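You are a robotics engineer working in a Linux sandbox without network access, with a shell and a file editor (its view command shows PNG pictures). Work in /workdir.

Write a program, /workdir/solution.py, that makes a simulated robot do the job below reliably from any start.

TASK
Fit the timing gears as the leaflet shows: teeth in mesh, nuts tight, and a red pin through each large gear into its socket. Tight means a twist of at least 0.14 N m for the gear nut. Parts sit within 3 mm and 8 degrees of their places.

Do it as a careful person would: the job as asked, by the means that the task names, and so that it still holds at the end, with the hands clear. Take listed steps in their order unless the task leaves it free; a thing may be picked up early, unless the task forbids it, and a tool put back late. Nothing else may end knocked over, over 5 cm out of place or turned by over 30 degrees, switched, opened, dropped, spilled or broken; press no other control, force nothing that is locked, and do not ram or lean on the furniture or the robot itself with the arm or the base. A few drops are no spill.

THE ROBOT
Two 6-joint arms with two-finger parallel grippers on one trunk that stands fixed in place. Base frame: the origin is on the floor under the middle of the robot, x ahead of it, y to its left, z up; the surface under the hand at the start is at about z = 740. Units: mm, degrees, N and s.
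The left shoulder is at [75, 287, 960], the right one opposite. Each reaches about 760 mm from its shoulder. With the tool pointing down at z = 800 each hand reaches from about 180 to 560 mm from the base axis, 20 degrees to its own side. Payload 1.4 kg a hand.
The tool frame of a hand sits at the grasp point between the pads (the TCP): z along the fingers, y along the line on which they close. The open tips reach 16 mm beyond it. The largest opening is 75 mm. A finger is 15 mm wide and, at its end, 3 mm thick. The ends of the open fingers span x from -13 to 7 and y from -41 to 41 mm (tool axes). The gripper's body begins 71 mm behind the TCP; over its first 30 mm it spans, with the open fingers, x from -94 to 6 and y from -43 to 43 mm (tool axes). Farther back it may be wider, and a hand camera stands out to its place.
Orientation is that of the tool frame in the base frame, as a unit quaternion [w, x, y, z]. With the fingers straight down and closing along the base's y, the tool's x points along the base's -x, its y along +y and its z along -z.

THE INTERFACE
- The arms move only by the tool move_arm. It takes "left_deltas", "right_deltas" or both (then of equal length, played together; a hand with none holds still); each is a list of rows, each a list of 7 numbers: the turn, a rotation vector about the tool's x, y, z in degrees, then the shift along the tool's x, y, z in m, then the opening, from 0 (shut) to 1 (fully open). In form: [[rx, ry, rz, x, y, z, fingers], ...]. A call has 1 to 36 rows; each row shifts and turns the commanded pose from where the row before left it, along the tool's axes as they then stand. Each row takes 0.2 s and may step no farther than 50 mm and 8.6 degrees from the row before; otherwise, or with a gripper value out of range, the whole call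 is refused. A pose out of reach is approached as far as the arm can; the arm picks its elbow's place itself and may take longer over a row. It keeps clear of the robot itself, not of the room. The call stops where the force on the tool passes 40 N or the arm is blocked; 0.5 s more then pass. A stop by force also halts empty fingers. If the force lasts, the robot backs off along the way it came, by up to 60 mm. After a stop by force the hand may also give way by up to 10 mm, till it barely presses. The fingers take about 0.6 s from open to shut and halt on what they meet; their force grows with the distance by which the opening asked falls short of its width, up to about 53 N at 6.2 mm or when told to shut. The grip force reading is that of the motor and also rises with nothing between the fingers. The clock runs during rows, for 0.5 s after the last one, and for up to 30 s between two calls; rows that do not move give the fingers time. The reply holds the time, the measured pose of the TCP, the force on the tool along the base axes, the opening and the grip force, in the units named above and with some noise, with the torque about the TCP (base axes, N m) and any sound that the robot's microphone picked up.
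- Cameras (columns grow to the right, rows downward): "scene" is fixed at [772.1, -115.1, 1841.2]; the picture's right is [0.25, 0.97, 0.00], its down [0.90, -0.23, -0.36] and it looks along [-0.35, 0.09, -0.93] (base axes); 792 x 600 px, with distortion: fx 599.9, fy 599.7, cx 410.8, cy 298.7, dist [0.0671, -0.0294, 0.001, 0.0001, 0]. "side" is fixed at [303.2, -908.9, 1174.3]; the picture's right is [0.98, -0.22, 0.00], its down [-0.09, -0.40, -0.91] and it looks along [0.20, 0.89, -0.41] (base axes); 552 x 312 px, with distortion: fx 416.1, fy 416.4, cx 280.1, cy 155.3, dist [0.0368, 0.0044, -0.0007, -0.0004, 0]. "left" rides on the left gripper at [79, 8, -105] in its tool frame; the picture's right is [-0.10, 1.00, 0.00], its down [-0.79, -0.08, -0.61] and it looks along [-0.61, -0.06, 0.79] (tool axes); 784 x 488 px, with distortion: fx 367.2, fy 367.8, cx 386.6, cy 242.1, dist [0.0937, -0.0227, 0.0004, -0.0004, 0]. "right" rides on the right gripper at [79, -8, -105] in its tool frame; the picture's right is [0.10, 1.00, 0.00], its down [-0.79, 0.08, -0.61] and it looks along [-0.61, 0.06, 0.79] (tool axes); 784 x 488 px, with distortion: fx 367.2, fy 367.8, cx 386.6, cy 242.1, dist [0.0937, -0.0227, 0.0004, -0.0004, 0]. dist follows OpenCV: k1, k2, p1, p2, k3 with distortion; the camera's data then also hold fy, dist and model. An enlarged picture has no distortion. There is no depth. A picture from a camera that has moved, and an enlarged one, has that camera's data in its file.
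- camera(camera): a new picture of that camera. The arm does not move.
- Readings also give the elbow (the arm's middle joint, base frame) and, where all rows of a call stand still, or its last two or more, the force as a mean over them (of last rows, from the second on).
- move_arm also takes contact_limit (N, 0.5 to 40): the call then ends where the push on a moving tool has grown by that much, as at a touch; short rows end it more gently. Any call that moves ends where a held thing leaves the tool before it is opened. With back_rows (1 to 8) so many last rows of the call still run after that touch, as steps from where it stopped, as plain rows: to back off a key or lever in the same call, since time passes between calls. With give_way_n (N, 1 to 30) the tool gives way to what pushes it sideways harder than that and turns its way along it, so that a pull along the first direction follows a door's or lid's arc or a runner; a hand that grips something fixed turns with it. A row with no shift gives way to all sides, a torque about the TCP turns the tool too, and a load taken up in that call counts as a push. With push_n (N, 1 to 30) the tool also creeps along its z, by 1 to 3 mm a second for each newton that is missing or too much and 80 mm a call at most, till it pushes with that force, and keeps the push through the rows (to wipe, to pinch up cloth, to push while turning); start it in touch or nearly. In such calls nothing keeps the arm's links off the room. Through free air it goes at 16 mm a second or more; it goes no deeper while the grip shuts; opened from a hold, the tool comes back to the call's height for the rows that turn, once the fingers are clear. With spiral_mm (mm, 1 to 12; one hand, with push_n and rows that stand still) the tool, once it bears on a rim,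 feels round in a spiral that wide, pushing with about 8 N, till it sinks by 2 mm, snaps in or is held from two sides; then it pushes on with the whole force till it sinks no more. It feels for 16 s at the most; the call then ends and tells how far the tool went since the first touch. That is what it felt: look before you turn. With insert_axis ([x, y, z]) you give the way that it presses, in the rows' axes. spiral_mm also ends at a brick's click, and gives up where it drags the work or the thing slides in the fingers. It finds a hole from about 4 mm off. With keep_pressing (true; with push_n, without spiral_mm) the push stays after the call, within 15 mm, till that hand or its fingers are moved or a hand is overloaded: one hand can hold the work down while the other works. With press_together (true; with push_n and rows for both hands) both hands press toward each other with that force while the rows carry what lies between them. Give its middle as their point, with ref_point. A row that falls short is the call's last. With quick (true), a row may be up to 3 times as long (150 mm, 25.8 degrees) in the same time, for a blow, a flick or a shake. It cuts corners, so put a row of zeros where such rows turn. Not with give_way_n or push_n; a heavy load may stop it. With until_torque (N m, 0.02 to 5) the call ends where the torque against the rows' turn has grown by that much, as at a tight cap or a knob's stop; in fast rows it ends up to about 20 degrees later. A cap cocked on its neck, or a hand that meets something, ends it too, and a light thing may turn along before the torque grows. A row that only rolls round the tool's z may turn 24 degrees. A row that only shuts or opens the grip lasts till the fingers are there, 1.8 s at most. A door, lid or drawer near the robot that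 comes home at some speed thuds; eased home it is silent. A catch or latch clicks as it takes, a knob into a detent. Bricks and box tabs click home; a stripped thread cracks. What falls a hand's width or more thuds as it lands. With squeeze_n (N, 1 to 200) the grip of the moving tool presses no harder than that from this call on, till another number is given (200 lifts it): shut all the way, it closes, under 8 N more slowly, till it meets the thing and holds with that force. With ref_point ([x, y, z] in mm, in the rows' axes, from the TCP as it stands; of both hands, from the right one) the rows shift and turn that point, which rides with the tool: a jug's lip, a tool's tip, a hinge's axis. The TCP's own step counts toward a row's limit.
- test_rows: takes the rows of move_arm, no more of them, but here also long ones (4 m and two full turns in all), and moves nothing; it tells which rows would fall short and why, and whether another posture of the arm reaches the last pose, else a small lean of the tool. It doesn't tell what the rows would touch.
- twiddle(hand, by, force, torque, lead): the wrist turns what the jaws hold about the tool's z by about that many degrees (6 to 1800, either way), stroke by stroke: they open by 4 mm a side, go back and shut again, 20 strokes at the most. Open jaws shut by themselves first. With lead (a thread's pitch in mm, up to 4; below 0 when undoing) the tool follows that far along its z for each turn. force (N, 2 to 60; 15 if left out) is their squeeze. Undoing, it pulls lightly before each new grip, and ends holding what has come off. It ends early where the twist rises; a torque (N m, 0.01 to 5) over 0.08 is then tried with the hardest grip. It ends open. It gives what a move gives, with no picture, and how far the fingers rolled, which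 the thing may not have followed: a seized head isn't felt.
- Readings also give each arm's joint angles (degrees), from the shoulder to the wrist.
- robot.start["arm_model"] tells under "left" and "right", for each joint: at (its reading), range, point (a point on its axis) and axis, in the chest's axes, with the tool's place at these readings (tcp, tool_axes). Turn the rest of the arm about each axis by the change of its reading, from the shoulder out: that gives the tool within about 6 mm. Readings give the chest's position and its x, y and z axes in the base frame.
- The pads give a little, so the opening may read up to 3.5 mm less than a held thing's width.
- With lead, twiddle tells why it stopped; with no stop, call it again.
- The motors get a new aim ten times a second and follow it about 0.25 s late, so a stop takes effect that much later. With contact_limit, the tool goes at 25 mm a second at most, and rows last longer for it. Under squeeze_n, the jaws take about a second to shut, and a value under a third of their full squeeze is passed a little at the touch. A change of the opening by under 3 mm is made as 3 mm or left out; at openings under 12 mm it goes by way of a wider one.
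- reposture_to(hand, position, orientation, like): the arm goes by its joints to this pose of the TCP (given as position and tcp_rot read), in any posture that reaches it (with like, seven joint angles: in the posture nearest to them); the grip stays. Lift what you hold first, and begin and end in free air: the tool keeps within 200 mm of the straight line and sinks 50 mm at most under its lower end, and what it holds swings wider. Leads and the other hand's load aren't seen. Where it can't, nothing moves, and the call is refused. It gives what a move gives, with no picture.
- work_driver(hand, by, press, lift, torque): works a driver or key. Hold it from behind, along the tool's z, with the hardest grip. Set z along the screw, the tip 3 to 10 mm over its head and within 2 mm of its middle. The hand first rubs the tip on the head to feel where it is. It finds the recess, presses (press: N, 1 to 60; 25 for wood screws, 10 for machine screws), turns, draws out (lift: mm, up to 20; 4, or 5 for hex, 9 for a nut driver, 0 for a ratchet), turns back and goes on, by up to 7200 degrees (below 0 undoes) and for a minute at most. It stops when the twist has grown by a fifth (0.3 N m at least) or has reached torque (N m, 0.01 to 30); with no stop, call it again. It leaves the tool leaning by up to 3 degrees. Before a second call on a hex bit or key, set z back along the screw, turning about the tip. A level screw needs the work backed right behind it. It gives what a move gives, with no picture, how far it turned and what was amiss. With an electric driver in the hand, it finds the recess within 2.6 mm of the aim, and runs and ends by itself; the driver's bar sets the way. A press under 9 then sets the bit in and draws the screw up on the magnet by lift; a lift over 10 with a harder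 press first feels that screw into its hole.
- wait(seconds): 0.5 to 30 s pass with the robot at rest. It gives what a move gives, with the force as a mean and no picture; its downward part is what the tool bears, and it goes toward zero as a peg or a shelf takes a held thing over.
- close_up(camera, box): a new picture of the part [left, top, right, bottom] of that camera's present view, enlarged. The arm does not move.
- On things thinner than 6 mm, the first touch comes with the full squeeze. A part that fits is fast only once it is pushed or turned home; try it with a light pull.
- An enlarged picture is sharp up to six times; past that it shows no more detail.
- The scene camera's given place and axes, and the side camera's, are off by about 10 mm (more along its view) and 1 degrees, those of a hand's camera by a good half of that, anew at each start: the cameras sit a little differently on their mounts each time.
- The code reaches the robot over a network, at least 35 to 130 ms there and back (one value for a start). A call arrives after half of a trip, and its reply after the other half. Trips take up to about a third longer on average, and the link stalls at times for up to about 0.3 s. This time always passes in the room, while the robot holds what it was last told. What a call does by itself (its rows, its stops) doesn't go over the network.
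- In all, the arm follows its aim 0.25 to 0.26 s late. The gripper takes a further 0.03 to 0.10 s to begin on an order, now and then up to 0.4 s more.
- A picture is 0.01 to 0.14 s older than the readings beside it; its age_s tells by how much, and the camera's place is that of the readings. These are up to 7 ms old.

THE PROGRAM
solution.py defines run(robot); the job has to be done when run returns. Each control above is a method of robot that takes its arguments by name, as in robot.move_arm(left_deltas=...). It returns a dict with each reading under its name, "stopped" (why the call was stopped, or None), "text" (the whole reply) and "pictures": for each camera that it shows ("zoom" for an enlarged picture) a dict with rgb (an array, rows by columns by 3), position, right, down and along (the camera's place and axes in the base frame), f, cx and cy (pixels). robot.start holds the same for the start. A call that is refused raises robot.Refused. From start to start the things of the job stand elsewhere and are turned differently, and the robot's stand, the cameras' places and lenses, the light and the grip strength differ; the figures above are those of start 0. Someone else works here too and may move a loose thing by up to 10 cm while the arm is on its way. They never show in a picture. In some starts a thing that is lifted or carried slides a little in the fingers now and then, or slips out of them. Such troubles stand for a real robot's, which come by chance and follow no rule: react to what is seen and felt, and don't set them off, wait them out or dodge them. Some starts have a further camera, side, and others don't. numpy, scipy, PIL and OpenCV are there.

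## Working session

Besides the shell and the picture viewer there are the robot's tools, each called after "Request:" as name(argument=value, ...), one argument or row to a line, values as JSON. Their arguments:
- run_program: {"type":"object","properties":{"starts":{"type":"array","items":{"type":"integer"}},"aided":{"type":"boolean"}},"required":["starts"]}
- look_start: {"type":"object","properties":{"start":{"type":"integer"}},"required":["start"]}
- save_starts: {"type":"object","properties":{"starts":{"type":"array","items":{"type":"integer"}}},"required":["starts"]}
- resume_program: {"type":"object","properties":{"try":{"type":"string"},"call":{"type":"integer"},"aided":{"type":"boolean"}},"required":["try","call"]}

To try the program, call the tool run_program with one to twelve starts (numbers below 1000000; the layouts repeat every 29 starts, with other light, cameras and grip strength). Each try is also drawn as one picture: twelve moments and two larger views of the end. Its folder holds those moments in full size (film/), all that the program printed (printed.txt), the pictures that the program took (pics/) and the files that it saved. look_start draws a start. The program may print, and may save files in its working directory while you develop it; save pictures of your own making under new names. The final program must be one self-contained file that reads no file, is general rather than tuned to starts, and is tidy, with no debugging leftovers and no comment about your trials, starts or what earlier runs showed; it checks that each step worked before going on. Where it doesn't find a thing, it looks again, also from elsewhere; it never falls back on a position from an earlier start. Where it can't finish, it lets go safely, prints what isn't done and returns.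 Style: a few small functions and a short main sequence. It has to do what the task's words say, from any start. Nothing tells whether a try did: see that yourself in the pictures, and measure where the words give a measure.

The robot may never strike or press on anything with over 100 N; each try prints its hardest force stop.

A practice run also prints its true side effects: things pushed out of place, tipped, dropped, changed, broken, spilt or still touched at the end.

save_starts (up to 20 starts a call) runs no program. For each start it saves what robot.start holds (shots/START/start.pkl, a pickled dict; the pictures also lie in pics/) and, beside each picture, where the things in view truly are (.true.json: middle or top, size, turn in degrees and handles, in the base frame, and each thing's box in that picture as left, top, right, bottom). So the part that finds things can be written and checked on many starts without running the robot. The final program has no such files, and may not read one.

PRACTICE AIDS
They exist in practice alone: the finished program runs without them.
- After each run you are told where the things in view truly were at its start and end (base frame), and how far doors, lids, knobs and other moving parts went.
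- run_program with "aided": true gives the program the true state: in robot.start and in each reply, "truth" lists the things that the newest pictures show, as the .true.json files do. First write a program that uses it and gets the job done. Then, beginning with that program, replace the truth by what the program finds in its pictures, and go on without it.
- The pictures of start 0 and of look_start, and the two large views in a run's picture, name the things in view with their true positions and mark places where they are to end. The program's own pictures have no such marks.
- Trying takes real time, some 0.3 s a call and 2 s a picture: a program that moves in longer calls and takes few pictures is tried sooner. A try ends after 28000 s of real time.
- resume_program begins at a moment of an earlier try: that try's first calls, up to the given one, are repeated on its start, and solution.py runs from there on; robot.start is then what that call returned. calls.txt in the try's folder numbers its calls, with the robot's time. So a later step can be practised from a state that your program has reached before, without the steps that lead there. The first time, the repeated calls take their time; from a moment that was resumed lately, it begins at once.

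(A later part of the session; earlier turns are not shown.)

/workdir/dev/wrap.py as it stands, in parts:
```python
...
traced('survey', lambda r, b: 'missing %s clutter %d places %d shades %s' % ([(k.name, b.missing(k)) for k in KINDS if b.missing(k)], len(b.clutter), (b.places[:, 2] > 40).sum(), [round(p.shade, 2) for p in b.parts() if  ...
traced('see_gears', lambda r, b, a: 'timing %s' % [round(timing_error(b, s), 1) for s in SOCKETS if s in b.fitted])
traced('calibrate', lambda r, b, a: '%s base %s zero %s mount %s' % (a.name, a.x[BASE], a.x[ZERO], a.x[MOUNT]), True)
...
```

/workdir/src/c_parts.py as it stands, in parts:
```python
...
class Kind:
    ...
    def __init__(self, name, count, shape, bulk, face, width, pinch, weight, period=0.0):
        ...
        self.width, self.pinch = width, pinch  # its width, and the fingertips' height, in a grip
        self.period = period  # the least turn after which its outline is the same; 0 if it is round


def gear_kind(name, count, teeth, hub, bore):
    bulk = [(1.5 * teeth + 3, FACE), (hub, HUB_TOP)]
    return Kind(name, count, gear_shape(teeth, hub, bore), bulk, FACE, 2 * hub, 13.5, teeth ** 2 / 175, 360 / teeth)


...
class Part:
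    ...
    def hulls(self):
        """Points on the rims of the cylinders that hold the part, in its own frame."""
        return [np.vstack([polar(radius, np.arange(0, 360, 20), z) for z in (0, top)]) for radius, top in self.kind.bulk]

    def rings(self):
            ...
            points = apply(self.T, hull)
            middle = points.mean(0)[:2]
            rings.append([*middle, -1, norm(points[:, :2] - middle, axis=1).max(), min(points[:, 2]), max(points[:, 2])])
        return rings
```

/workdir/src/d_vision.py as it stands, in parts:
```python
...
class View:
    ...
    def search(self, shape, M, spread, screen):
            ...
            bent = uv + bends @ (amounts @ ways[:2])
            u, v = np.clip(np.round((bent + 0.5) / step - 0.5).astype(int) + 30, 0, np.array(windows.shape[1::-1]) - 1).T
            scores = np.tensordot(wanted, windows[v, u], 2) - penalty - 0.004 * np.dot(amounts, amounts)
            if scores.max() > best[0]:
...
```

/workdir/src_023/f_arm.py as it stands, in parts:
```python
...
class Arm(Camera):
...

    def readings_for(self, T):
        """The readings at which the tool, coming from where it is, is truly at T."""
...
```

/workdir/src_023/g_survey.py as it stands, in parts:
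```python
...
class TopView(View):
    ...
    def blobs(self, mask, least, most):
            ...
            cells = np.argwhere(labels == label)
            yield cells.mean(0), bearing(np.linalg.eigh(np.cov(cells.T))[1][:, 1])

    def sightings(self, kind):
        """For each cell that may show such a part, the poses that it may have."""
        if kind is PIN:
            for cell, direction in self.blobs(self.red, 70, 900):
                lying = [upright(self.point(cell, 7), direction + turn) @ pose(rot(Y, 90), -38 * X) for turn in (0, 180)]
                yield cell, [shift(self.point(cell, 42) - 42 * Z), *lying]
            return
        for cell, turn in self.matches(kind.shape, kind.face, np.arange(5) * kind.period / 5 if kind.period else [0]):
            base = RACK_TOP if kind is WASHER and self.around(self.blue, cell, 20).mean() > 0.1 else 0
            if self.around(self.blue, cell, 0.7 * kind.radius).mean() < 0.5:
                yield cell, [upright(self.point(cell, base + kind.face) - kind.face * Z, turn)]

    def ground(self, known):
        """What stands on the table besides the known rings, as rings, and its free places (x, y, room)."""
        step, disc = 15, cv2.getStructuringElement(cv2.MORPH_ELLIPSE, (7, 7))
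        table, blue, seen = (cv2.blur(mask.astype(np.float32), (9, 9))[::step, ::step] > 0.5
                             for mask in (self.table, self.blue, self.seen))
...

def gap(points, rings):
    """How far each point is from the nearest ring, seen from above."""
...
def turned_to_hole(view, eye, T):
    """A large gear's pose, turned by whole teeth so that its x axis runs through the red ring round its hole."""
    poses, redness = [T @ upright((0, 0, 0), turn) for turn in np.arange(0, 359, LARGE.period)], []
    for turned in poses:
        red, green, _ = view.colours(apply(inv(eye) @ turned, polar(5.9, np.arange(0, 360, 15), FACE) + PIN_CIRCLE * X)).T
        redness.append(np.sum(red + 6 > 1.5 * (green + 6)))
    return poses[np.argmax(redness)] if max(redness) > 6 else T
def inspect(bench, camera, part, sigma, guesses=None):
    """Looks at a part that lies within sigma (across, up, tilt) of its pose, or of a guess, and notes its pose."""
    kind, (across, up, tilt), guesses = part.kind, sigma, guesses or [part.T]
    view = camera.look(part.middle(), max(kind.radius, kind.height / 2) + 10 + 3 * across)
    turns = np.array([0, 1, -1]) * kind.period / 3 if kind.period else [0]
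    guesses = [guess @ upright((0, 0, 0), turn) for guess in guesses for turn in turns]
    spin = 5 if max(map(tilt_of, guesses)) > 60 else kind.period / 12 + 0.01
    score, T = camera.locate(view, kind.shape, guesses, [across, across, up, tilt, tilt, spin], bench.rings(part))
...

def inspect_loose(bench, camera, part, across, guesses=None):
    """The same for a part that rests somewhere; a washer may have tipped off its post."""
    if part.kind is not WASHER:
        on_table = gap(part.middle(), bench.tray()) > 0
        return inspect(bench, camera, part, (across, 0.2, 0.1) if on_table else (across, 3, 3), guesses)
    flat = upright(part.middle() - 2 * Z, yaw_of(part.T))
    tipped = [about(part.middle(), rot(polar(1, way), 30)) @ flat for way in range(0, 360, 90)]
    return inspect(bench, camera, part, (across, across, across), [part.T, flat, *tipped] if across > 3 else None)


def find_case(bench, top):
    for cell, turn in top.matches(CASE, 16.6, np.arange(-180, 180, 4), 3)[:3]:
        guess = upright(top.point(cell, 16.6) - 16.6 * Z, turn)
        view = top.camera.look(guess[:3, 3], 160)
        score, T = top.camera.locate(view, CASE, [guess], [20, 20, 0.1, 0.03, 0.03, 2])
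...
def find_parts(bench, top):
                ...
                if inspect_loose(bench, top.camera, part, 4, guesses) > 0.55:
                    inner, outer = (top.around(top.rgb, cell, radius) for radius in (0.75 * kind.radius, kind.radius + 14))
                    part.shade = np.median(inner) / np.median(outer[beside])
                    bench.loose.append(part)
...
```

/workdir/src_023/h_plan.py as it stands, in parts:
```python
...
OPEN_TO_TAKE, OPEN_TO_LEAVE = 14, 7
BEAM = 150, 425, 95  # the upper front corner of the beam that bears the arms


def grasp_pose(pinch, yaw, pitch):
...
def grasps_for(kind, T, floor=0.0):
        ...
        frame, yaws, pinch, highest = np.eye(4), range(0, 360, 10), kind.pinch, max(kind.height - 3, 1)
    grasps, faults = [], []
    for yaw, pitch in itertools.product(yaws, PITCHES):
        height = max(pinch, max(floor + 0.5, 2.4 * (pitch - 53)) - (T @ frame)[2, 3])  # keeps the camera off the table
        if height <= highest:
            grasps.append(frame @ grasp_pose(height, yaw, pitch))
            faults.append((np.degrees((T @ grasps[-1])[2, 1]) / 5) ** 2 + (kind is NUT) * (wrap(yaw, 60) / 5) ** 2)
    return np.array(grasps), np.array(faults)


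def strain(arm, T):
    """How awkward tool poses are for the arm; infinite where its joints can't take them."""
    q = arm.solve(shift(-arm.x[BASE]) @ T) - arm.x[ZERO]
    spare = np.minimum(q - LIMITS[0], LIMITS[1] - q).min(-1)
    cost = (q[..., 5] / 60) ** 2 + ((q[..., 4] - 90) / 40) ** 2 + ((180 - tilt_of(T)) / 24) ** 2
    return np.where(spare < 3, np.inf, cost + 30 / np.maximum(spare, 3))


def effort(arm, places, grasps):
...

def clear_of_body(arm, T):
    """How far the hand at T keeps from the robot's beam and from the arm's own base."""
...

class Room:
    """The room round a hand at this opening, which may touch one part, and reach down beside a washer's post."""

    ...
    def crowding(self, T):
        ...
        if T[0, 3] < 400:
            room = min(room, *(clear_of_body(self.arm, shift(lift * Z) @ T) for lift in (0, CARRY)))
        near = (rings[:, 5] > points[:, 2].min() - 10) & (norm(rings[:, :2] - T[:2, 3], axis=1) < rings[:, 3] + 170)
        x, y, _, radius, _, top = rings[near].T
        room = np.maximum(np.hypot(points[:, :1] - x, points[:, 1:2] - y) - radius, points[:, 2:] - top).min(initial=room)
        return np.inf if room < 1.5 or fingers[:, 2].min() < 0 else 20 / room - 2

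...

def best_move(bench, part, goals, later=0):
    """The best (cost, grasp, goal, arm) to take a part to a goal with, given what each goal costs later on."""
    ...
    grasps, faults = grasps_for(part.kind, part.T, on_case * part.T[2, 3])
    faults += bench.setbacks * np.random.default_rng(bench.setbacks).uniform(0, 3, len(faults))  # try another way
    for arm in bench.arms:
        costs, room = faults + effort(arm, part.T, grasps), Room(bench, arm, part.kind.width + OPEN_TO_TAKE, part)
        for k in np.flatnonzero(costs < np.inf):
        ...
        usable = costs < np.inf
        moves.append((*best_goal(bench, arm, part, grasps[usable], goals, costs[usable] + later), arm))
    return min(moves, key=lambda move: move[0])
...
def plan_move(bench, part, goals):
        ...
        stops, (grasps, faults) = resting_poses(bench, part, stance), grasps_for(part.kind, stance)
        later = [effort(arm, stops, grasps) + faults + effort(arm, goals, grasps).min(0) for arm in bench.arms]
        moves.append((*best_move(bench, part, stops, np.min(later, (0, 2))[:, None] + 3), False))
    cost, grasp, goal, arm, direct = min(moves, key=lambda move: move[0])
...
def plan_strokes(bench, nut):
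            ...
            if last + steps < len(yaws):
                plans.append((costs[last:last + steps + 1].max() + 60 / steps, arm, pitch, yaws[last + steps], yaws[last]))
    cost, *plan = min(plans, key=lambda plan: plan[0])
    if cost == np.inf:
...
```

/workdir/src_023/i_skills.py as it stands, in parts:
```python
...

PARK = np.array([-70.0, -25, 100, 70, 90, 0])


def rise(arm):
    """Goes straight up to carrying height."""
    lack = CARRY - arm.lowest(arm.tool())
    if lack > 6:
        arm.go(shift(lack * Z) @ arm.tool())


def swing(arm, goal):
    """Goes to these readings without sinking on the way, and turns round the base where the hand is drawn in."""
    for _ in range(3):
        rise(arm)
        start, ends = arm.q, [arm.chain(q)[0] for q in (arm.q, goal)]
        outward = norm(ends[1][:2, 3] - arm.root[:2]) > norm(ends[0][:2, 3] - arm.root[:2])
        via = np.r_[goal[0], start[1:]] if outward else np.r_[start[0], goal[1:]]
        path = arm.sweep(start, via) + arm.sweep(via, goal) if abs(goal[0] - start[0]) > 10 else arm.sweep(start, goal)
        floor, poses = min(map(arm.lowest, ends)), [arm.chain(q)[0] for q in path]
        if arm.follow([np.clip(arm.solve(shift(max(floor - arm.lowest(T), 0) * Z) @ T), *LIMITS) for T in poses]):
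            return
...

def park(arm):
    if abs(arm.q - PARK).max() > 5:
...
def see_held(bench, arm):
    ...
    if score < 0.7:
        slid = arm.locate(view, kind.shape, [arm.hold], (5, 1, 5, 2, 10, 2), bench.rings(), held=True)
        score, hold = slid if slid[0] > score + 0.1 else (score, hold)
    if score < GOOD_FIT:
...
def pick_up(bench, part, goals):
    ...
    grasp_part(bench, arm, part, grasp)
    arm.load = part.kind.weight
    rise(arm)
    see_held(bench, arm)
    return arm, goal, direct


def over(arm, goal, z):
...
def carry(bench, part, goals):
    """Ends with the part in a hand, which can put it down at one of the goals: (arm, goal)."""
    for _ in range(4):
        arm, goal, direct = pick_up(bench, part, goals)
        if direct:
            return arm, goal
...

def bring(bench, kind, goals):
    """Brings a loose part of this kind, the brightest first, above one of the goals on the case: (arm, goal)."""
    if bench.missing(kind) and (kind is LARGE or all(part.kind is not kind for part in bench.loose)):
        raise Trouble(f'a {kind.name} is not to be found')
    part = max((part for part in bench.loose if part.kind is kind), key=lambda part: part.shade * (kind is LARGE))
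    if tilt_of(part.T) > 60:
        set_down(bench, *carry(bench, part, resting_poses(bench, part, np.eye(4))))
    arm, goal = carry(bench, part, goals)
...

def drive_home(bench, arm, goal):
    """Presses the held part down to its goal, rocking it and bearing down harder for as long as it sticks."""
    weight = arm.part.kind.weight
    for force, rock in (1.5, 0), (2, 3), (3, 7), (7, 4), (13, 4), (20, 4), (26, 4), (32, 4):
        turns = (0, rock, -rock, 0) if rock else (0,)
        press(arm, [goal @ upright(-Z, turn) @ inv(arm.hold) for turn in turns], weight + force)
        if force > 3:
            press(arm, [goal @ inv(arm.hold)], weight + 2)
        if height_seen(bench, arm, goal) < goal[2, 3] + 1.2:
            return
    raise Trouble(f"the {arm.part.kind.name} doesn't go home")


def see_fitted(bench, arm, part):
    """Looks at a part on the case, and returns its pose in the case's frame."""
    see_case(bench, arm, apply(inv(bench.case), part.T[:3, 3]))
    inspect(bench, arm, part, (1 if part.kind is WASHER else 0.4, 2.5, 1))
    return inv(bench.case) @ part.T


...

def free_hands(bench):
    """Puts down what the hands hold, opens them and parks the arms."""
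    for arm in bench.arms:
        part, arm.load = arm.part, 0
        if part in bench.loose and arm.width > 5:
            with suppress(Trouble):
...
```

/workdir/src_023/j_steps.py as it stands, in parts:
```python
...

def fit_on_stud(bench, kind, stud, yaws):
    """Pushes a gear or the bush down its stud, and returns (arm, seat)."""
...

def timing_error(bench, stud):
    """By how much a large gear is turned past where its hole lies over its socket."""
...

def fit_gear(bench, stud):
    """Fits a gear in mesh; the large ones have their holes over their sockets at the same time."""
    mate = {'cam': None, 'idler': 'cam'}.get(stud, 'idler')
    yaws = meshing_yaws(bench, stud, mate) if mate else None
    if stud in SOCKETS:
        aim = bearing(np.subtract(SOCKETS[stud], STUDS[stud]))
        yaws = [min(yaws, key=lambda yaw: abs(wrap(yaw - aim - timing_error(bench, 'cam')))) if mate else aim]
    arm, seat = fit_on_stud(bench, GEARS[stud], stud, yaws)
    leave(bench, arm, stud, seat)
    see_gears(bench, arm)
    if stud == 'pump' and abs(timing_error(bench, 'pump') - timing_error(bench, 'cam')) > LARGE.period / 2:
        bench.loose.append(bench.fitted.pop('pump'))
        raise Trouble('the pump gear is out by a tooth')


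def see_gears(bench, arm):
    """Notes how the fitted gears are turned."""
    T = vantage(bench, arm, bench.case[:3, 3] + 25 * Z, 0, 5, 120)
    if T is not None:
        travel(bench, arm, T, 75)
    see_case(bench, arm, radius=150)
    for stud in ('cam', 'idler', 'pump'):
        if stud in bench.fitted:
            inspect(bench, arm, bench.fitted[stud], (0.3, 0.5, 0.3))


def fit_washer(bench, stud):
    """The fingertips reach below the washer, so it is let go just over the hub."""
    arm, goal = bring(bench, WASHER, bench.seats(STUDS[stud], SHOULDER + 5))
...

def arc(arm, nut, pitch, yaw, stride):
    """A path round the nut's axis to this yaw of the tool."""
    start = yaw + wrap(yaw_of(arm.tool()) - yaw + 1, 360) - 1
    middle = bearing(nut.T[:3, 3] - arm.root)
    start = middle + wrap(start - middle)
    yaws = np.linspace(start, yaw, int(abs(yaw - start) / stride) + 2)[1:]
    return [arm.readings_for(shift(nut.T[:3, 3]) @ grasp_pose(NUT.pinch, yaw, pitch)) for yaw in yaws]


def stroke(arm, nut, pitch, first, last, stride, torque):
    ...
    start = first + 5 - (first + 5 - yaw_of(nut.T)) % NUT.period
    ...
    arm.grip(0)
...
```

```bash
cd /workdir && cat > /tmp/e1.py <<'E'
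import sys; sys.path.insert(0,'/workdir/tools')
from ed import *
# ---- parts
sub('c_parts.py', """        self.period = period  # the least turn after which its outline is the same; 0 if it is round
""", """        self.period = period  # the least turn after which its outline is the same; 0 if it is round

    def turns(self, poses):
        \"\"\"The poses, each turned in as many ways as it takes to find how the part is turned.\"\"\"
        yaws = np.array([0, 1, -1]) * self.period / 3 if self.period else [0]
        return [T @ upright((0, 0, 0), yaw) for T in poses for yaw in yaws]
""")
sub('c_parts.py', """        return [np.vstack([polar(radius, np.arange(0, 360, 20), z) for z in (0, top)]) for radius, top in self.kind.bulk]""",
"""        return [np.vstack([polar(r, np.arange(0, 360, 20), z) for z in (0, top)]) for r, top in self.kind.bulk]""")
sub('c_parts.py', """            middle = points.mean(0)[:2]
            rings.append([*middle, -1, norm(points[:, :2] - middle, axis=1).max(), min(points[:, 2]), max(points[:, 2])])""",
"""            middle, heights = points.mean(0)[:2], points[:, 2]
            rings.append([*middle, -1, norm(points[:, :2] - middle, axis=1).max(), heights.min(), heights.max()])""")
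sub('d_vision.py', """            u, v = np.clip(np.round((bent + 0.5) / step - 0.5).astype(int) + 30, 0, np.array(windows.shape[1::-1]) - 1).T
""", """            cells = np.round((bent + 0.5) / step - 0.5).astype(int) + 30
            u, v = np.clip(cells, 0, np.array(windows.shape[1::-1]) - 1).T
""")
# ---- arm
sub('f_arm.py', """    def readings_for(self, T):""", """    def rough_readings(self, T):
        return self.solve(shift(-self.x[BASE]) @ T) - self.x[ZERO]

    def readings_for(self, T):""")
# ---- survey
sub('g_survey.py', """def gap(points, rings):""", """def long_axis(cells):
    return bearing(np.linalg.eigh(np.cov(cells.T))[1][:, 1])


def gap(points, rings):""")
sub('g_survey.py', "yield cells.mean(0), bearing(np.linalg.eigh(np.cov(cells.T))[1][:, 1])", "yield cells.mean(0), long_axis(cells)")
block('g_survey.py', "    def sightings(self, kind):", "    def ground(self", '''    def sightings(self, kind):
        """For each cell that may show such a part, the poses that it may have. A washer's x axis is along its rack."""
        if kind is PIN:
            for cell, way in self.blobs(self.red, 70, 900):
                lying = [upright(self.point(cell, 7), way + turn) @ pose(rot(Y, 90), -38 * X) for turn in (0, 180)]
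                yield cell, [shift(self.point(cell, 42) - 42 * Z), *lying]
            return
        for cell, turn in self.matches(kind.shape, kind.face, np.arange(5) * kind.period / 5 if kind.period else [0]):
            base = 0
            if kind is WASHER and self.around(self.blue, cell, 20).mean() > 0.1:
                rack = np.argwhere(self.blue)
                base, turn = RACK_TOP, long_axis(rack[norm(rack - cell, axis=1) < 60 / CELL])
            if self.around(self.blue, cell, 0.7 * kind.radius).mean() < 0.5:
                yield cell, [upright(self.point(cell, base + kind.face) - kind.face * Z, turn)]

''')
sub('g_survey.py', """        red, green, _ = view.colours(apply(inv(eye) @ turned, polar(5.9, np.arange(0, 360, 15), FACE) + PIN_CIRCLE * X)).T
""", """        red, green, _ = view.colours(apply(inv(eye) @ turned, ring)).T
""")
sub('g_survey.py', """    poses, redness = [T @ upright((0, 0, 0), turn) for turn in np.arange(0, 359, LARGE.period)], []
""", """    poses, redness = [T @ upright((0, 0, 0), turn) for turn in np.arange(0, 359, LARGE.period)], []
    ring = polar(5.9, np.arange(0, 360, 15), FACE) + PIN_CIRCLE * X
""")
sub('g_survey.py', """    kind, (across, up, tilt), guesses = part.kind, sigma, guesses or [part.T]
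    view = camera.look(part.middle(), max(kind.radius, kind.height / 2) + 10 + 3 * across)
    turns = np.array([0, 1, -1]) * kind.period / 3 if kind.period else [0]
    guesses = [guess @ upright((0, 0, 0), turn) for guess in guesses for turn in turns]
""", """    kind, (across, up, tilt), guesses = part.kind, sigma, part.kind.turns(guesses or [part.T])
    view = camera.look(part.middle(), max(kind.radius, kind.height / 2) + 10 + 3 * across)
""")
block('g_survey.py', "def inspect_loose(", "def find_case(", '''def inspect_loose(bench, camera, part, across, guesses=None):
    """The same for a part that rests somewhere. A washer may have tipped off its block on the rack, or fallen."""
    if part.kind is WASHER and part.middle()[2] > 5:
        flat = upright(part.middle() - 2 * Z, yaw_of(part.T))
        tipped = [about(part.middle(), rot(polar(1, way), 30)) @ flat for way in range(0, 360, 90)]
        score = inspect(bench, camera, part, (across, across, 2 * across), [part.T, flat, *tipped] * (across > 3))
        if part.middle()[2] > 5:
            return score
        part.T, guesses = shift(part.middle() * [1, 1, 0]), None
    on_table = gap(part.middle(), bench.tray()) > 0
    return inspect(bench, camera, part, (across, 0.2, 0.1) if on_table else (across, 3, 3), guesses)


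''')
sub('g_survey.py', """                    inner, outer = (top.around(top.rgb, cell, radius) for radius in (0.75 * kind.radius, kind.radius + 14))
""", """                    inner, outer = (top.around(top.rgb, cell, r) for r in (0.75 * kind.radius, kind.radius + 14))
""")
# ---- plan
block('h_plan.py', "    grasps, faults = [], []\n", "def strain(", '''    grasps, faults = [], []
    for yaw, pitch in itertools.product(yaws, PITCHES):
        height = max(pinch, max(floor + 0.5, 2.4 * (pitch - 53)) - (T @ frame)[2, 3])  # keeps the camera off the table
        if height <= highest:
            grasps.append(frame @ grasp_pose(height, yaw, pitch))
            off_flats = (wrap(yaw, 60) / 5) ** 2 if kind is NUT else 0
            on_corners = 20 * (10 < abs(wrap(yaw - 90, 180)) < 50) if height < 0 and kind is WASHER else 0  # of its block
            faults.append((np.degrees((T @ grasps[-1])[2, 1]) / 5) ** 2 + off_flats + on_corners)
    return np.reshape(grasps, (-1, 4, 4)), np.array(faults)


def slant(grasps):
    """What speaks against pushing an upright part in with these grasps."""
    return ((180 - tilt_of(grasps)) / 26) ** 4


''')
sub('h_plan.py', "    q = arm.solve(shift(-arm.x[BASE]) @ T) - arm.x[ZERO]\n", "    q = arm.rough_readings(T)\n")
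block('h_plan.py', "def clear_of_body(", "class Room", '''def clear_of_body(arm, q):
    """How far the hand, at these readings, keeps from the robot's beam and from the arm's own base."""
    points = apply(arm.chain(q)[0], [(-36, 0, -40), (79, 0, -105), (0, 0, 0)]) * [1, arm.side, 1]
    return min(*norm(np.maximum(points - BEAM, 0), axis=1) - (88, 44, 43), norm(points[1] - (60, 300, 208)) - 100)


def route(arm, goal):
    """A path to these readings that doesn't sink on the way, and turns round the base with the hand drawn in."""
    ends = arm.q, goal
    floor = min(arm.lowest(arm.chain(q)[0]) for q in ends)
    drawn_in = min(ends, key=lambda q: norm(arm.chain(q)[0][:2, 3] - arm.root[:2]))
    for postures in [drawn_in] * int(abs(goal[0] - arm.q[0]) > 10), [PARK]:
        stops = [arm.q, *(np.r_[q[0], posture[1:]] for posture in postures for q in ends), goal]
        poses = [arm.chain(q)[0] for a, b in zip(stops, stops[1:]) for q in arm.sweep(a, b)]
        path = [np.clip(arm.solve(shift(max(floor - arm.lowest(T), 0) * Z) @ T), *LIMITS) for T in poses]
        if min(clear_of_body(arm, q) for q in path) > 0:
            break
    return path


''')
sub('h_plan.py', "BEAM = 150, 425, 95  # the upper front corner of the beam that bears the arms\n", "BEAM = 150, 425, 95  # the upper front corner of the beam that bears the arms\nPARK = np.array([-70.0, -25, 100, 70, 90, 0])\n")
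sub('h_plan.py', """            room = min(room, *(clear_of_body(self.arm, shift(lift * Z) @ T) for lift in (0, CARRY)))
""", """            readings = self.arm.rough_readings(np.array([T, shift(CARRY * Z) @ T]))
            room = min(room, *(clear_of_body(self.arm, q) for q in readings))
""")
sub('h_plan.py', """        room = np.maximum(np.hypot(points[:, :1] - x, points[:, 1:2] - y) - radius, points[:, 2:] - top).min(initial=room)
""", """        beside = np.hypot(points[:, :1] - x, points[:, 1:2] - y) - radius
        room = np.maximum(beside, points[:, 2:] - top).min(initial=room)
""")
sub('h_plan.py', "and reach down beside a washer's post.", "and reach down beside a washer's block.")
sub('h_plan.py', "def best_move(bench, part, goals, later=0):", "def best_move(bench, part, goals, later=None):")
sub('h_plan.py', """    faults += bench.setbacks * np.random.default_rng(bench.setbacks).uniform(0, 3, len(faults))  # try another way
""", """    faults += bench.setbacks * np.random.default_rng(bench.setbacks).uniform(0, 3, len(faults))  # try another way
    later = slant(grasps) * (tilt_of(part.T) < 60) if later is None else later
""")
sub('h_plan.py', "goals, costs[usable] + later), arm))", "goals, (costs + later)[..., usable]), arm))")
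sub('h_plan.py', """        later = [effort(arm, stops, grasps) + faults + effort(arm, goals, grasps).min(0) for arm in bench.arms]
""", """        faults += slant(grasps) * (tilt_of(part.T) < 60)
        later = [effort(arm, stops, grasps) + faults + effort(arm, goals, grasps).min(0) for arm in bench.arms]
""")
sub('h_plan.py', """                plans.append((costs[last:last + steps + 1].max() + 60 / steps, arm, pitch, yaws[last + steps], yaws[last]))
""", """                first = last + steps
                plans.append((costs[last:first + 1].max() + 60 / steps, arm, pitch, yaws[first], yaws[last]))
""")
# ---- skills
block('i_skills.py', "PARK = np.array", "def park(", '''def rise(arm):
    """Goes straight up to carrying height; tells whether it got there."""
    lack = CARRY - arm.lowest(arm.tool())
    return lack < 6 or arm.go(shift(lack * Z) @ arm.tool())


def swing(arm, goal):
    """Goes to these readings, above all that stands on the bench."""
    for _ in range(3):
        rise(arm)
        if arm.follow(route(arm, goal)):
            return
        check_grip(arm)
    raise Trouble('the arm is held up')


''')
sub('i_skills.py', """        slid = arm.locate(view, kind.shape, [arm.hold], (5, 1, 5, 2, 10, 2), bench.rings(), held=True)
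""", """        guesses = kind.turns([arm.hold]) if kind is NUT else [arm.hold]
        slid = arm.locate(view, kind.shape, guesses, (5, 1, 5, 2, 10, 2), bench.rings(), held=True)
""")
sub('i_skills.py', """    arm.load = part.kind.weight
    rise(arm)
    see_held(bench, arm)
""", """    arm.load = part.kind.weight
    if not rise(arm):
        let_go(arm)
        raise Trouble(f'the {part.kind.name} is caught on something')
    see_held(bench, arm)
""")
block('i_skills.py', "def bring(", "    if tilt_of(part.T) > 60:", '''def bring(bench, kind, goals):
    """Brings the nearest loose part of a kind, or the brighter large gear, above one of the goals: (arm, goal)."""
    parts = [part for part in bench.loose if part.kind is kind]
    if not parts or kind is LARGE and bench.missing(kind):
        raise Trouble(f'the {kind.name} is not to be found')
    part = min(parts, key=lambda part: -part.shade if kind is LARGE else norm(part.T[:2, 3] - goals[0][:2, 3]))
''')
block('i_skills.py', "def drive_home(", "def see_fitted(", '''def drive_home(bench, arm, goal):
    """Presses the held part down to its goal. For as long as it sticks, rocks it, bears down harder and grips anew."""
    part, grasp = arm.part, inv(arm.hold)
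    for force, rock in (1.5, 0), (2, 3), (3, 7), (7, 4), (13, 4), (20, 4), (26, 4), (32, 4), (37, 7):
        if force > 25:
            let_go(arm)
            part.T = upright((*goal[:2, 3], part.T[2, 3]), yaw_of(part.T))
            grasp_part(bench, arm, part, grasp)
        turns = (0, rock, -rock, 0) if rock else (0,)
        press(arm, [goal @ upright(-Z, turn) @ grasp for turn in turns], part.kind.weight + force)
        if force > 3:
            press(arm, [goal @ grasp], part.kind.weight + 2)
        with suppress(Trouble):
            if height_seen(bench, arm, goal) < goal[2, 3] + 1.2:
                return
    raise Trouble(f"the {part.kind.name} doesn't go home")


''')
block('i_skills.py', "def free_hands(", None, '''def put_aside(bench, arm):
    """Puts the held part on a free place of the table; from a little above it where the fingers are in the way."""
    rise(arm)
    places = resting_poses(bench, arm.part, stance_of(arm.part.kind, arm.held()))
    for drop in 0, 4, 12:
        cost, _, goal = best_goal(bench, arm, arm.part, inv(arm.hold)[None], shift(drop * Z) @ places)
        if cost < np.inf:
            return set_down(bench, arm, goal)


def free_hands(bench):
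    """Puts down what the hands hold, opens them and parks the arms."""
    for arm in bench.arms:
        arm.load = 0
        if arm.part in bench.loose and arm.width > 5:
            with suppress(Trouble):
                put_aside(bench, arm)
        if arm.opening == 0:
            let_go(arm)
        park(arm)
''')
# ---- steps
block('j_steps.py', "def fit_gear(", "def fit_washer(", '''def fit_gear(bench, stud):
    """Fits a gear in mesh; the large ones have their holes over their sockets at the same time."""
    mate = {'cam': None, 'idler': 'cam'}.get(stud, 'idler')
    if stud not in bench.fitted:
        yaws = meshing_yaws(bench, stud, mate) if mate else None
        if stud in SOCKETS:
            aim = bearing(np.subtract(SOCKETS[stud], STUDS[stud]))
            yaws = [min(yaws, key=lambda yaw: abs(wrap(yaw - aim - timing_error(bench, 'cam')))) if mate else aim]
        fit_on_stud(bench, GEARS[stud], stud, yaws, stud)
    see_gears(bench)
    if stud == 'pump' and abs(timing_error(bench, 'pump') - timing_error(bench, 'cam')) > LARGE.period / 2:
        bench.loose.append(bench.fitted.pop('pump'))
        raise Trouble('the pump gear is out by a tooth')


def see_gears(bench):
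    """Notes how the fitted gears are turned."""
    arm = max(bench.arms, key=lambda arm: abs(arm.q - PARK).max())
    T = vantage(bench, arm, bench.case[:3, 3] + 25 * Z, 20 * wrap(bench.setbacks, 3), 5, 120)
    if T is not None:
        travel(bench, arm, T, 75)
    see_case(bench, arm, radius=150)
    for stud in ('cam', 'idler', 'pump'):
        if stud in bench.fitted:
            inspect(bench, arm, bench.fitted[stud], (0.3, 0.5, 0.3))


''')
block('j_steps.py', "def fit_on_stud(", "def timing_error(", '''def fit_on_stud(bench, kind, stud, yaws, name):
    """Pushes a gear or the bush down its stud, turned by one of the yaws."""
    arm, goal = bring(bench, kind, bench.seats(STUDS[stud], BOSS, yaws))
    enter(bench, arm, goal, STUD_TIP, 1.5)
    enter(bench, arm, goal, SHOULDER, 1.0)
    drive_home(bench, arm, goal)
    leave(bench, arm, name, goal[:3, 3])


def fit_bush(bench):
    fit_on_stud(bench, BUSH, 'idler', range(0, 360, 10), 'bush')


''')
block('j_steps.py', "def arc(", "def time_gears(", '''def arc(arm, nut, pitch, yaw, stride):
    """A path round the nut's axis to this yaw of the tool."""
    middle = bearing(nut.T[:3, 3] - arm.root)
    start = middle + wrap(yaw_of(arm.tool()) - middle)
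    yaws = np.linspace(start, yaw, int(abs(yaw - start) / stride) + 2)[1:]
    return [arm.readings_for(shift(nut.T[:3, 3]) @ grasp_pose(NUT.pinch, yaw, pitch)) for yaw in yaws]


def stroke(arm, nut, pitch, first, last, slow):
    """Grips the nut by its flats and turns it clockwise till it resists: (how far it turned, whether it did)."""
    if slow:
        first = (first + last) / 2 + NUT.period / 2
    start = first + 5 - (first + 5 - yaw_of(nut.T)) % NUT.period
    end, stride, torque = (start - 30, 2.5, 0.3) if slow else (last - 5, 7.5, 0.25)
    arm.follow(arc(arm, nut, pitch, start, 7.5))
    arm.grip(0)
    gripped, arm.load = abs(arm.width - NUT.width + 0.5) < 2.5, -2
    resisted = gripped and not arm.follow(arc(arm, nut, pitch, end, stride), free=False, until_torque=torque)
    turned = (start - yaw_of(arm.tool()) + 30) % 360 - 30
    nut.T = shift(-turned / 360 * THREAD_PITCH * Z) @ nut.T @ upright((0, 0, 0), -turned)
    arm.load = 0
    arm.follow([arm.q], free=False)
    arm.grip(31)
    return turned, resisted


def tighten_nut(bench, stud):
    """Runs the nut down stroke by stroke; it is tight once it is seen on its seat and withstands a slow, hard pull."""
    nut, seated = bench.fitted[f'{stud} nut'], False
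    arm, pitch, first, last = plan_strokes(bench, nut)
    hover(bench, arm, shift(nut.T[:3, 3]) @ grasp_pose(NUT.pinch, first, pitch), 31)
    see_fitted(bench, arm, nut)
    arm.go(shift(nut.T[:3, 3]) @ grasp_pose(NUT.pinch, first, pitch), 8)
    for count in range(4 + 3000 // round(first - last)):
        turned, resisted = stroke(arm, nut, pitch, first, last, slow=seated)
        if count % 3 == 0 or resisted or turned < 40:
            nut.T = upright(bench.seats(STUDS[stud], see_fitted(bench, arm, nut)[2, 3])[0, :3, 3], yaw_of(nut.T))
        if seated and resisted:
            return rise(arm)
        seated = resisted and nut.T[2, 3] < NUT_SEAT + 1
    raise Trouble("the nut doesn't come tight")


''')
sub('j_steps.py', """    arm = min(bench.arms, key=lambda arm: norm(gear.T[:3, 3] - arm.root))
    for _ in range(4):
        see_gears(bench, arm)
""", """    for _ in range(4):
        see_gears(bench)
""")
sub('j_steps.py', """        free_hands(bench)
        search(bench)
    return step""", """        free_hands(bench)
        for arm in bench.arms:
            arm.P += np.diag(0.15 * ARM_SIGMA) ** 2
        search(bench)
    return step""")
sub('dev/wrap.py', "traced('see_gears', lambda r, b, a: 'timing %s' % [round(timing_error(b, s), 1)", "traced('see_gears', lambda r, b: 'timing %s' % [round(float(timing_error(b, s)), 1)")
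E
python3 /tmp/e1.py && tools/build.sh z && awk 'length>120{print FILENAME": "FNR": "length}' src/*.py; cat tools/lib.py
```

```text
src/h_plan.py: 31: 122
import sys,glob,pickle,json,os,time
from PIL import Image
sys.path[:0]=['/workdir/tools']
from mos import mosaic
from lay import truth
def source(upto='z'):
    return ''.join(open(f).read() for f in sorted(glob.glob('/workdir/src/*.py')) if os.path.basename(f)[0]<=upto)
open('/tmp/src_all.py','w').write(source(os.environ.get('UPTO','z')))
exec(compile(open('/tmp/src_all.py').read(),'/tmp/src_all.py','exec'))
np.set_printoptions(suppress=True,linewidth=200,precision=2)
def load(run): return pickle.load(open(f'/workdir/runs/{run}/log.pkl','rb'))
def undist(p):
    K=np.array([[p['f'],0,p['cx']],[0,p['fy'],p['cy']],[0,0,1]]); K2=K.copy(); K2[1,1]=p['f']
    return {**p,'rgb':cv2.undistort(p['rgb'],K,np.array(p['dist']),None,K2)}
def draw(view,uv,col=(0,255,0),k=2,im=None,gam=0.7):
    if im is None: im=cv2.resize(((view.rgb/255.)**gam*255).astype(np.uint8),None,fx=k,fy=k,interpolation=cv2.INTER_CUBIC)
    for u in uv: cv2.circle(im,tuple(int(round(a)) for a in ((u+0.5)*k-0.5)*16),16,col,-1,cv2.LINE_AA,4)
    return im
def overlay(view,shape,M,**k):
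    P,n=view.outline(shape,M); return draw(view,view.pixels(apply(M,P)),**k)
def sheet(ims,cols,w,out='/workdir/pics/a.png'):
    ims=[cv2.resize(i,(w,int(i.shape[0]*w/i.shape[1])),interpolation=cv2.INTER_AREA) for i in ims]; h=max(i.shape[0] for i in ims)
    W=np.zeros((h*((len(ims)+cols-1)//cols),w*cols,3),np.uint8)
    for k,i in enumerate(ims): W[k//cols*h:k//cols*h+i.shape[0],k%cols*w:k%cols*w+w]=i
    Image.fromarray(W).save(out)
```

```bash
cd /workdir && cat > /tmp/e2.py <<'E'
import sys; sys.path.insert(0,'/workdir/tools')
from ed import *
block('h_plan.py', "    grasps, faults = [], []\n", "def slant(", '''    grasps, faults = [], []
    for yaw, pitch in itertools.product(yaws, PITCHES):
        height = max(pinch, max(floor + 0.5, 2.4 * (pitch - 53)) - (T @ frame)[2, 3])  # keeps the camera off the table
        if height <= highest:
            grasps.append(frame @ grasp_pose(height, yaw, pitch))
            faults.append((np.degrees((T @ grasps[-1])[2, 1]) / 5) ** 2)
            if kind is NUT:  # it is gripped by its flats
                faults[-1] += (wrap(yaw, NUT.period) / 5) ** 2
            if kind is WASHER and height < 0:  # the corners of the block under it would be pinched too
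                faults[-1] += 20 * np.exp(-((abs(wrap(yaw, 180)) - 64) / 11) ** 2)
    return np.reshape(grasps, (-1, 4, 4)), np.array(faults)


''')
sub('j_steps.py', "(start - 30, 2.5, 0.3) if slow", "(max(start - 30, last - 5), 2.5, 0.3) if slow")
sub('tools/plan_test.py', "P=shift([*c[:2],12]) if t['tilt']<10 else about(c,rot(X,-31))@shift(c-2*Z)", "P=upright([*c[:2],12],90) if t['tilt']<10 else about(c,rot(X,-31))@upright(c-2*Z,90)")
sub('tools/plan_test.py', "def go(b,kind,key,goals):\n    p=max((p for p in b.loose if p.kind is kind),key=lambda p:p.shade); out=''", '''def fly(b,arm,T):
    out=''
    for a in b.arms:
        q=PARK if a is not arm else arm.readings_for(shift((CARRY+2-arm.lowest(T))*Z)@T)
        if abs(a.q-q).max()<1: continue
        path=route(a,q); c=min(clear_of_body(a,k) for k in path)
        if c<0: out+='[BODY %.0f]'%c
        elif a is arm and min(abs(k[1:]-PARK[1:]).max() for k in path)<1 and abs(a.q-PARK).max()>1: out+='~'
        a.q=q
    return out
def go(b,kind,key,goals):
    p=min((p for p in b.loose if p.kind is kind),key=lambda part: -part.shade if kind is LARGE else norm(part.T[:2, 3] - goals[0][:2, 3])); out=\'\'''')
sub('tools/plan_test.py', "        out+='%s%d'%(arm.name[0],round(180-tilt_of(p.T@g)))+('' if direct else '>')\n", "        out+=fly(b,arm,p.T@g)+fly(b,arm,goal@g)+'%s%d'%(arm.name[0],round(180-tilt_of(p.T@g)))+('/%d'%abs(wrap(yaw_of(p.T@g),180)) if kind is WASHER else '')+('' if direct else '>')\n")
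sub('tools/plan_test.py', "p.shade=n=='cam'", "p.shade=float(n=='cam')")
E
python3 /tmp/e2.py && cd tools && (timeout 560 python3 plan_test.py 26 0 1 2 3 4 5 6 7 8 9 10 11 12 13 > /tmp/p1.txt 2>&1 & timeout 560 python3 plan_test.py 14 15 16 17 18 19 20 21 22 23 24 25 27 28 > /tmp/p2.txt 2>&1; wait); cat /tmp/p1.txt /tmp/p2.txt
```

```text
26 l8 l12 l8 r12 l8 | l24/59 r8/0 r8/50 r8/0 | l16(l0/180) r8(l0/180) r24(r0/180) ~r0(l0/180) | r30 r16 [15, 15, 30, 5, 15, 15, 30, 5] 3
0 l8 l8 l16 r24 l8 | l35/60 r24/0 r16/0 r16/0 | l24(l5/180) r44>l8(l5/180) r16(r20/120) r16(l0/180) | l24 r44>r24 [15, 15, 30, 5, 15, 15, 30, 15] 3
1 l24 l35>l24 l24 r57>r24 l16 | r35/0 r24/0 r24/0 r16/0 | r35(l30/120) r24(l35/120) r44>r24(r30/120) r16(l15/120) | r8>l24 r30 [15, 15, 30, 15, 15, 15, 30, 15] 4
2 l35 r25 l35 r53>r16 l40 | r24/0 r16/0 r16/0 r16/0 | r40(r40/120) r16(r15/120) r16(r15/120) r8(r0/180) | r30 r44>r16 [25, 25, 30, 25, 15, 15, 30, 10] 4
3 r8 l16 l24 r16 l16 | r8/0 r8/0 r8/0 r8/0 | r8(r5/180) r8(r0/180) r8(r0/180) r8(r0/180) | r16 r44>r8 [15, 15, 30, 15, 15, 15, 30, 5] 3
4 l30 l30 l30 r35 l40 | r44/0 r30/0 r30/0 r24/0 | r55>l30(l35/60) l30(l35/60) r57>r30(r35/60) l24(l30/120) | r8>r8>r8>r8> r8>r8>r8>r8> [20, 25, 30, 25, 25, 25, 30, 25] 9
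5 l16 l8 l16 r0 r8 | r16/0 r8/50 r15/90 r8/0 | l16(l5/180) r35(r0/180) r8(r0/180) r0(r0/180) | r24 r8 [15, 15, 30, 10, 15, 15, 30, 5] 3
6 l8 l16 l8 r0 l8 | r24/0 r16/0 r8/0 r8/0 | l16(l0/180) r40>l8(l0/180) r16(r5/180) r8(l0/180) | l24 r16 [15, 15, 30, 5, 15, 15, 30, 10] 3
7 l44>l24 l24 l24 r40 l16 | l48/50 r35/0 r35/0 r30/0 | l24(l40/120) r35(l45/120) r35(r40/60) r30(l20/120) | r16>l30 r48>r16>r8>r8> [20, 20, 30, 20, 25, 30, 30, 25] 6
8 l30 l24 r16 r24 ~l24 | r16/0 r8/0 r8/0 r8/0 | r16(r20/120) r8(r0/180) r8(r0/180) r53>r8(r0/180) | r24 r16 [20, 20, 30, 20, 15, 15, 30, 5] 3
9 l8 l8 l44>l16 r30 l8 | l35/60 r24/0 r16/0 r16/0 | l16(l5/180) r24(l5/180) r16(r20/120) r16(l0/180) | r40>l8 r24 [15, 15, 30, 5, 15, 15, 30, 15] 3
10 l16 l16 l30 r56>l24 l16 | l35/50 r35/0 r30/0 r24/0 | r48>l16(l15/120) l16(l15/120) r40(l40/120) r24(l0/180) | r24>l16 r35 [15, 15, 30, 10, 25, 25, 30, 25] 4
11 l8 l8 l30 r16 l24 | l24/59 r24/0 r16/0 r16/0 | l0(l0/180) l8(l0/180) l16(l5/180) ~r16(l0/180) | r30>l8 r16 [15, 15, 30, 5, 15, 15, 30, 15] 3
12 r8 l16 l16 r8 l8 | r16/0 r8/0 r16/0 r8/0 | l8(l5/180) r8(r0/180) r24(r0/180) r8(r0/180) | r24 r8 [15, 15, 30, 10, 15, 15, 30, 5] 2
13 l8 l8 l16 r35 l8 | r24/0 r16/0 r8/0 r8/0 | l8(l0/180) l8(l0/180) l16(r5/180) r24(l0/180) | r35 ~r0 [15, 15, 30, 5, 15, 15, 30, 10] 3
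14 l30 r16 l30 r24 l24 | r16/0 r8/0 r8/0 r8/0 | r16(r20/120) r8(r0/180) r8(r0/180) r8(r0/180) | r24 r30 [20, 20, 30, 20, 15, 15, 30, 5] 2
15 l16 l16 l24 r35 l16 | r24/0 r16/0 r16/0 r8/0 | r30(l15/120) r16(l15/120) r16(r15/120) r16(l5/180) | r40>l16 r16 [15, 15, 30, 10, 15, 15, 30, 10] 2
16 l24 l16 l24 r8 l16 | r24/0 r8/0 r8/0 r8/0 | r30(l20/120) r8(r5/180) r44>r8(r5/180) r8(r0/180) | r30 r0 [15, 15, 30, 15, 15, 15, 30, 5] 3
17 l30 l24 l51>r24 r35 l16 | r35/0 r24/0 r24/0 r16/0 | r53>l24(l30/120) l24(l35/120) r24(r30/120) r16(l15/120) | r24>l24 r30 [15, 15, 30, 15, 15, 15, 30, 15] 3
18 l35 l16 l8 r55>l16 l8 | l39/81 r24/0 r24/0 r16/0 | l8(l0/180) r30(l0/180) l16(l20/120) r16(l0/180) | r40>l8 r24 [15, 15, 30, 5, 20, 20, 30, 20] 3
19 l30 l35 l30 r51>r16 r16 | r30/0 r16/0 r16/0 r16/0 | l24(l40/120) r16(r25/120) r16(r20/120) r8(r5/180) | r35 r24 [20, 20, 30, 20, 15, 15, 30, 10] 2
20 r40>r8 l24 l30 r24 r8 | r16/0 r8/70 r15/90 r8/70 | r30(r20/120) r8(r0/180) r30(r0/180) r8(r0/180) | r24 r16 [20, 20, 30, 20, 15, 15, 30, 5] 2
21 l24 l24 l24 r24 l24 | r35/0 r24/0 r24/0 r16/0 | l35(l30/120) r24(l35/120) r24(r30/120) r16(l15/120) | r8>l24 r30 [15, 15, 30, 15, 15, 15, 30, 15] 2
22 l16 l0 l16 r16 l8 | r24/0 r16/0 r16/0 r8/0 | l16(l15/120) r30(l15/120) r55>r16(r15/120) r8(l5/180) | r35 r35 [15, 15, 30, 10, 15, 15, 30, 10] 3
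23 l30 l35 l44>r16 r24 l24 | r30/0 r16/0 r16/0 r16/0 | r30(l40/120) r16(r25/120) r16(r20/120) r35(r5/180) | l35 r30/30^l40/50^l30>r24 [20, 20, 30, 20, 15, 15, 30, 10] 3
24 l35 l40>l35 l35 r40 r16 | r40/0 r24/0 r24/0 r16/0 | r44(l40/60) r24(r45/120) r24(r40/120) r16(r20/120) | r8>r8>r8>r8> r8>r8>r8>r8> [25, 30, 30, 25, 20, 20, 30, 20] 7
25 l8 l8 l8 r16 l8 | l24/59 r24/0 r16/0 r16/0 | l8(l0/180) r30(l0/180) l16(l5/180) r24(l0/180) | l30 r16 [15, 15, 30, 5, 15, 15, 30, 15] 2
27 l35 l16 l24 r24 l16 | r24/0 r8/0 r8/0 r8/0 | r24(l20/120) r8(r5/180) r16(r5/180) r8(r0/180) | r35 r16 [15, 15, 30, 15, 15, 15, 30, 5] 2
28 l53>l16 l24 l16 r35 l8 | l40/50 r30/0 r24/0 r24/0 | r48>l16(l20/120) l24(l25/120) r24(r40/120) r24(l5/180) | l30 r35 [15, 15, 30, 10, 20, 20, 30, 20] 5
```

```bash
cd /workdir && cat > /tmp/e3.py <<'E'
import sys; sys.path.insert(0,'/workdir/tools')
from ed import *
block('h_plan.py', "def plan_move(", "def plan_strokes(", '''def best_stop(bench, part, goals):
    """The best (cost, grasp, stop, arm) to take a part to a place on the table, on its way to one of the goals."""
    stance = stance_of(part.kind, part.T)
    stops, (grasps, faults) = resting_poses(bench, part, stance), grasps_for(part.kind, stance)
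    faults += slant(grasps) * (tilt_of(part.T) < 60)
    later = [effort(arm, stops, grasps) + faults + effort(arm, goals, grasps).min(0) for arm in bench.arms]
    return best_move(bench, part, stops, np.min(later, (0, 2))[:, None] + 3)


def plan_move(bench, part, goals):
    """How to take a part to a goal, or first to a place from where that is easier: (arm, grasp, goal, direct)."""
    cost, grasp, goal, arm = best_move(bench, part, goals)
    if cost > 14:
        total, first_grasp, stop, first_arm = best_stop(bench, part, goals)
        if total < cost and best_move(bench, Part(part.kind, stop), goals)[0] <= cost - 6:
            return first_arm, first_grasp, stop, False
    if cost == np.inf:
        raise Trouble(f'no hand can take the {part.kind.name} to its place')
    return arm, grasp, goal, True


''')
E
python3 /tmp/e3.py && cd tools && (timeout 560 python3 plan_test.py 26 0 1 2 3 4 5 6 7 8 9 10 11 12 13 > /tmp/p1.txt 2>&1 & timeout 560 python3 plan_test.py 14 15 16 17 18 19 20 21 22 23 24 25 27 28 > /tmp/p2.txt 2>&1; wait); cat /tmp/p1.txt /tmp/p2.txt | grep "^4 \|^7 \|^24 \|^23 \|^1 \|^10 \|FAIL\|BODY\|Error"
```

```text
1 l24 l35>l24 l24 r57>r24 l16 | r35/0 r24/0 r24/0 r16/0 | r35(l30/120) r24(l35/120) r44>r24(r30/120) r16(l15/120) | r8>l24 r30 [15, 15, 30, 15, 15, 15, 30, 15] 4
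4 l30 l30 l30 r35 l40 | r44/0 r30/0 r30/0 r24/0 | r55>l30(l35/60) l30(l35/60) r57>r30(r35/60) l24(l30/120) | r8>l30 r35 [20, 25, 30, 25, 25, 25, 30, 25] 7
7 l44>l24 l24 l24 r40 l16 | l48/50 r35/0 r35/0 r30/0 | l24(l40/120) r35(l45/120) r35(r40/60) r30(l20/120) | l30 r48>r40 [20, 20, 30, 20, 25, 30, 30, 25] 6
10 l16 l16 l30 r56>l24 l16 | l35/50 r35/0 r30/0 r24/0 | r48>l16(l15/120) l16(l15/120) r40(l40/120) r24(l0/180) | r24>l16 r35 [15, 15, 30, 10, 25, 25, 30, 25] 5
23 l30 l35 l44>r16 r24 l24 | r30/0 r16/0 r16/0 r16/0 | r30(l40/120) r16(r25/120) r16(r20/120) r35(r5/180) | l35 r30/30^l40/50^l30>r24 [20, 20, 30, 20, 15, 15, 30, 10] 4
24 l35 l40>l35 l35 r40 r16 | r40/0 r24/0 r24/0 r16/0 | r44(l40/60) r24(r45/120) r24(r40/120) r16(r20/120) | r8>l35 r35 [25, 30, 30, 25, 20, 20, 30, 20] 5
```

```bash
cd /workdir && tools/build.sh z wrap.py && awk 'length>120{print FILENAME": "FNR": "length}' src/*.py
```

```text
(no output)
```

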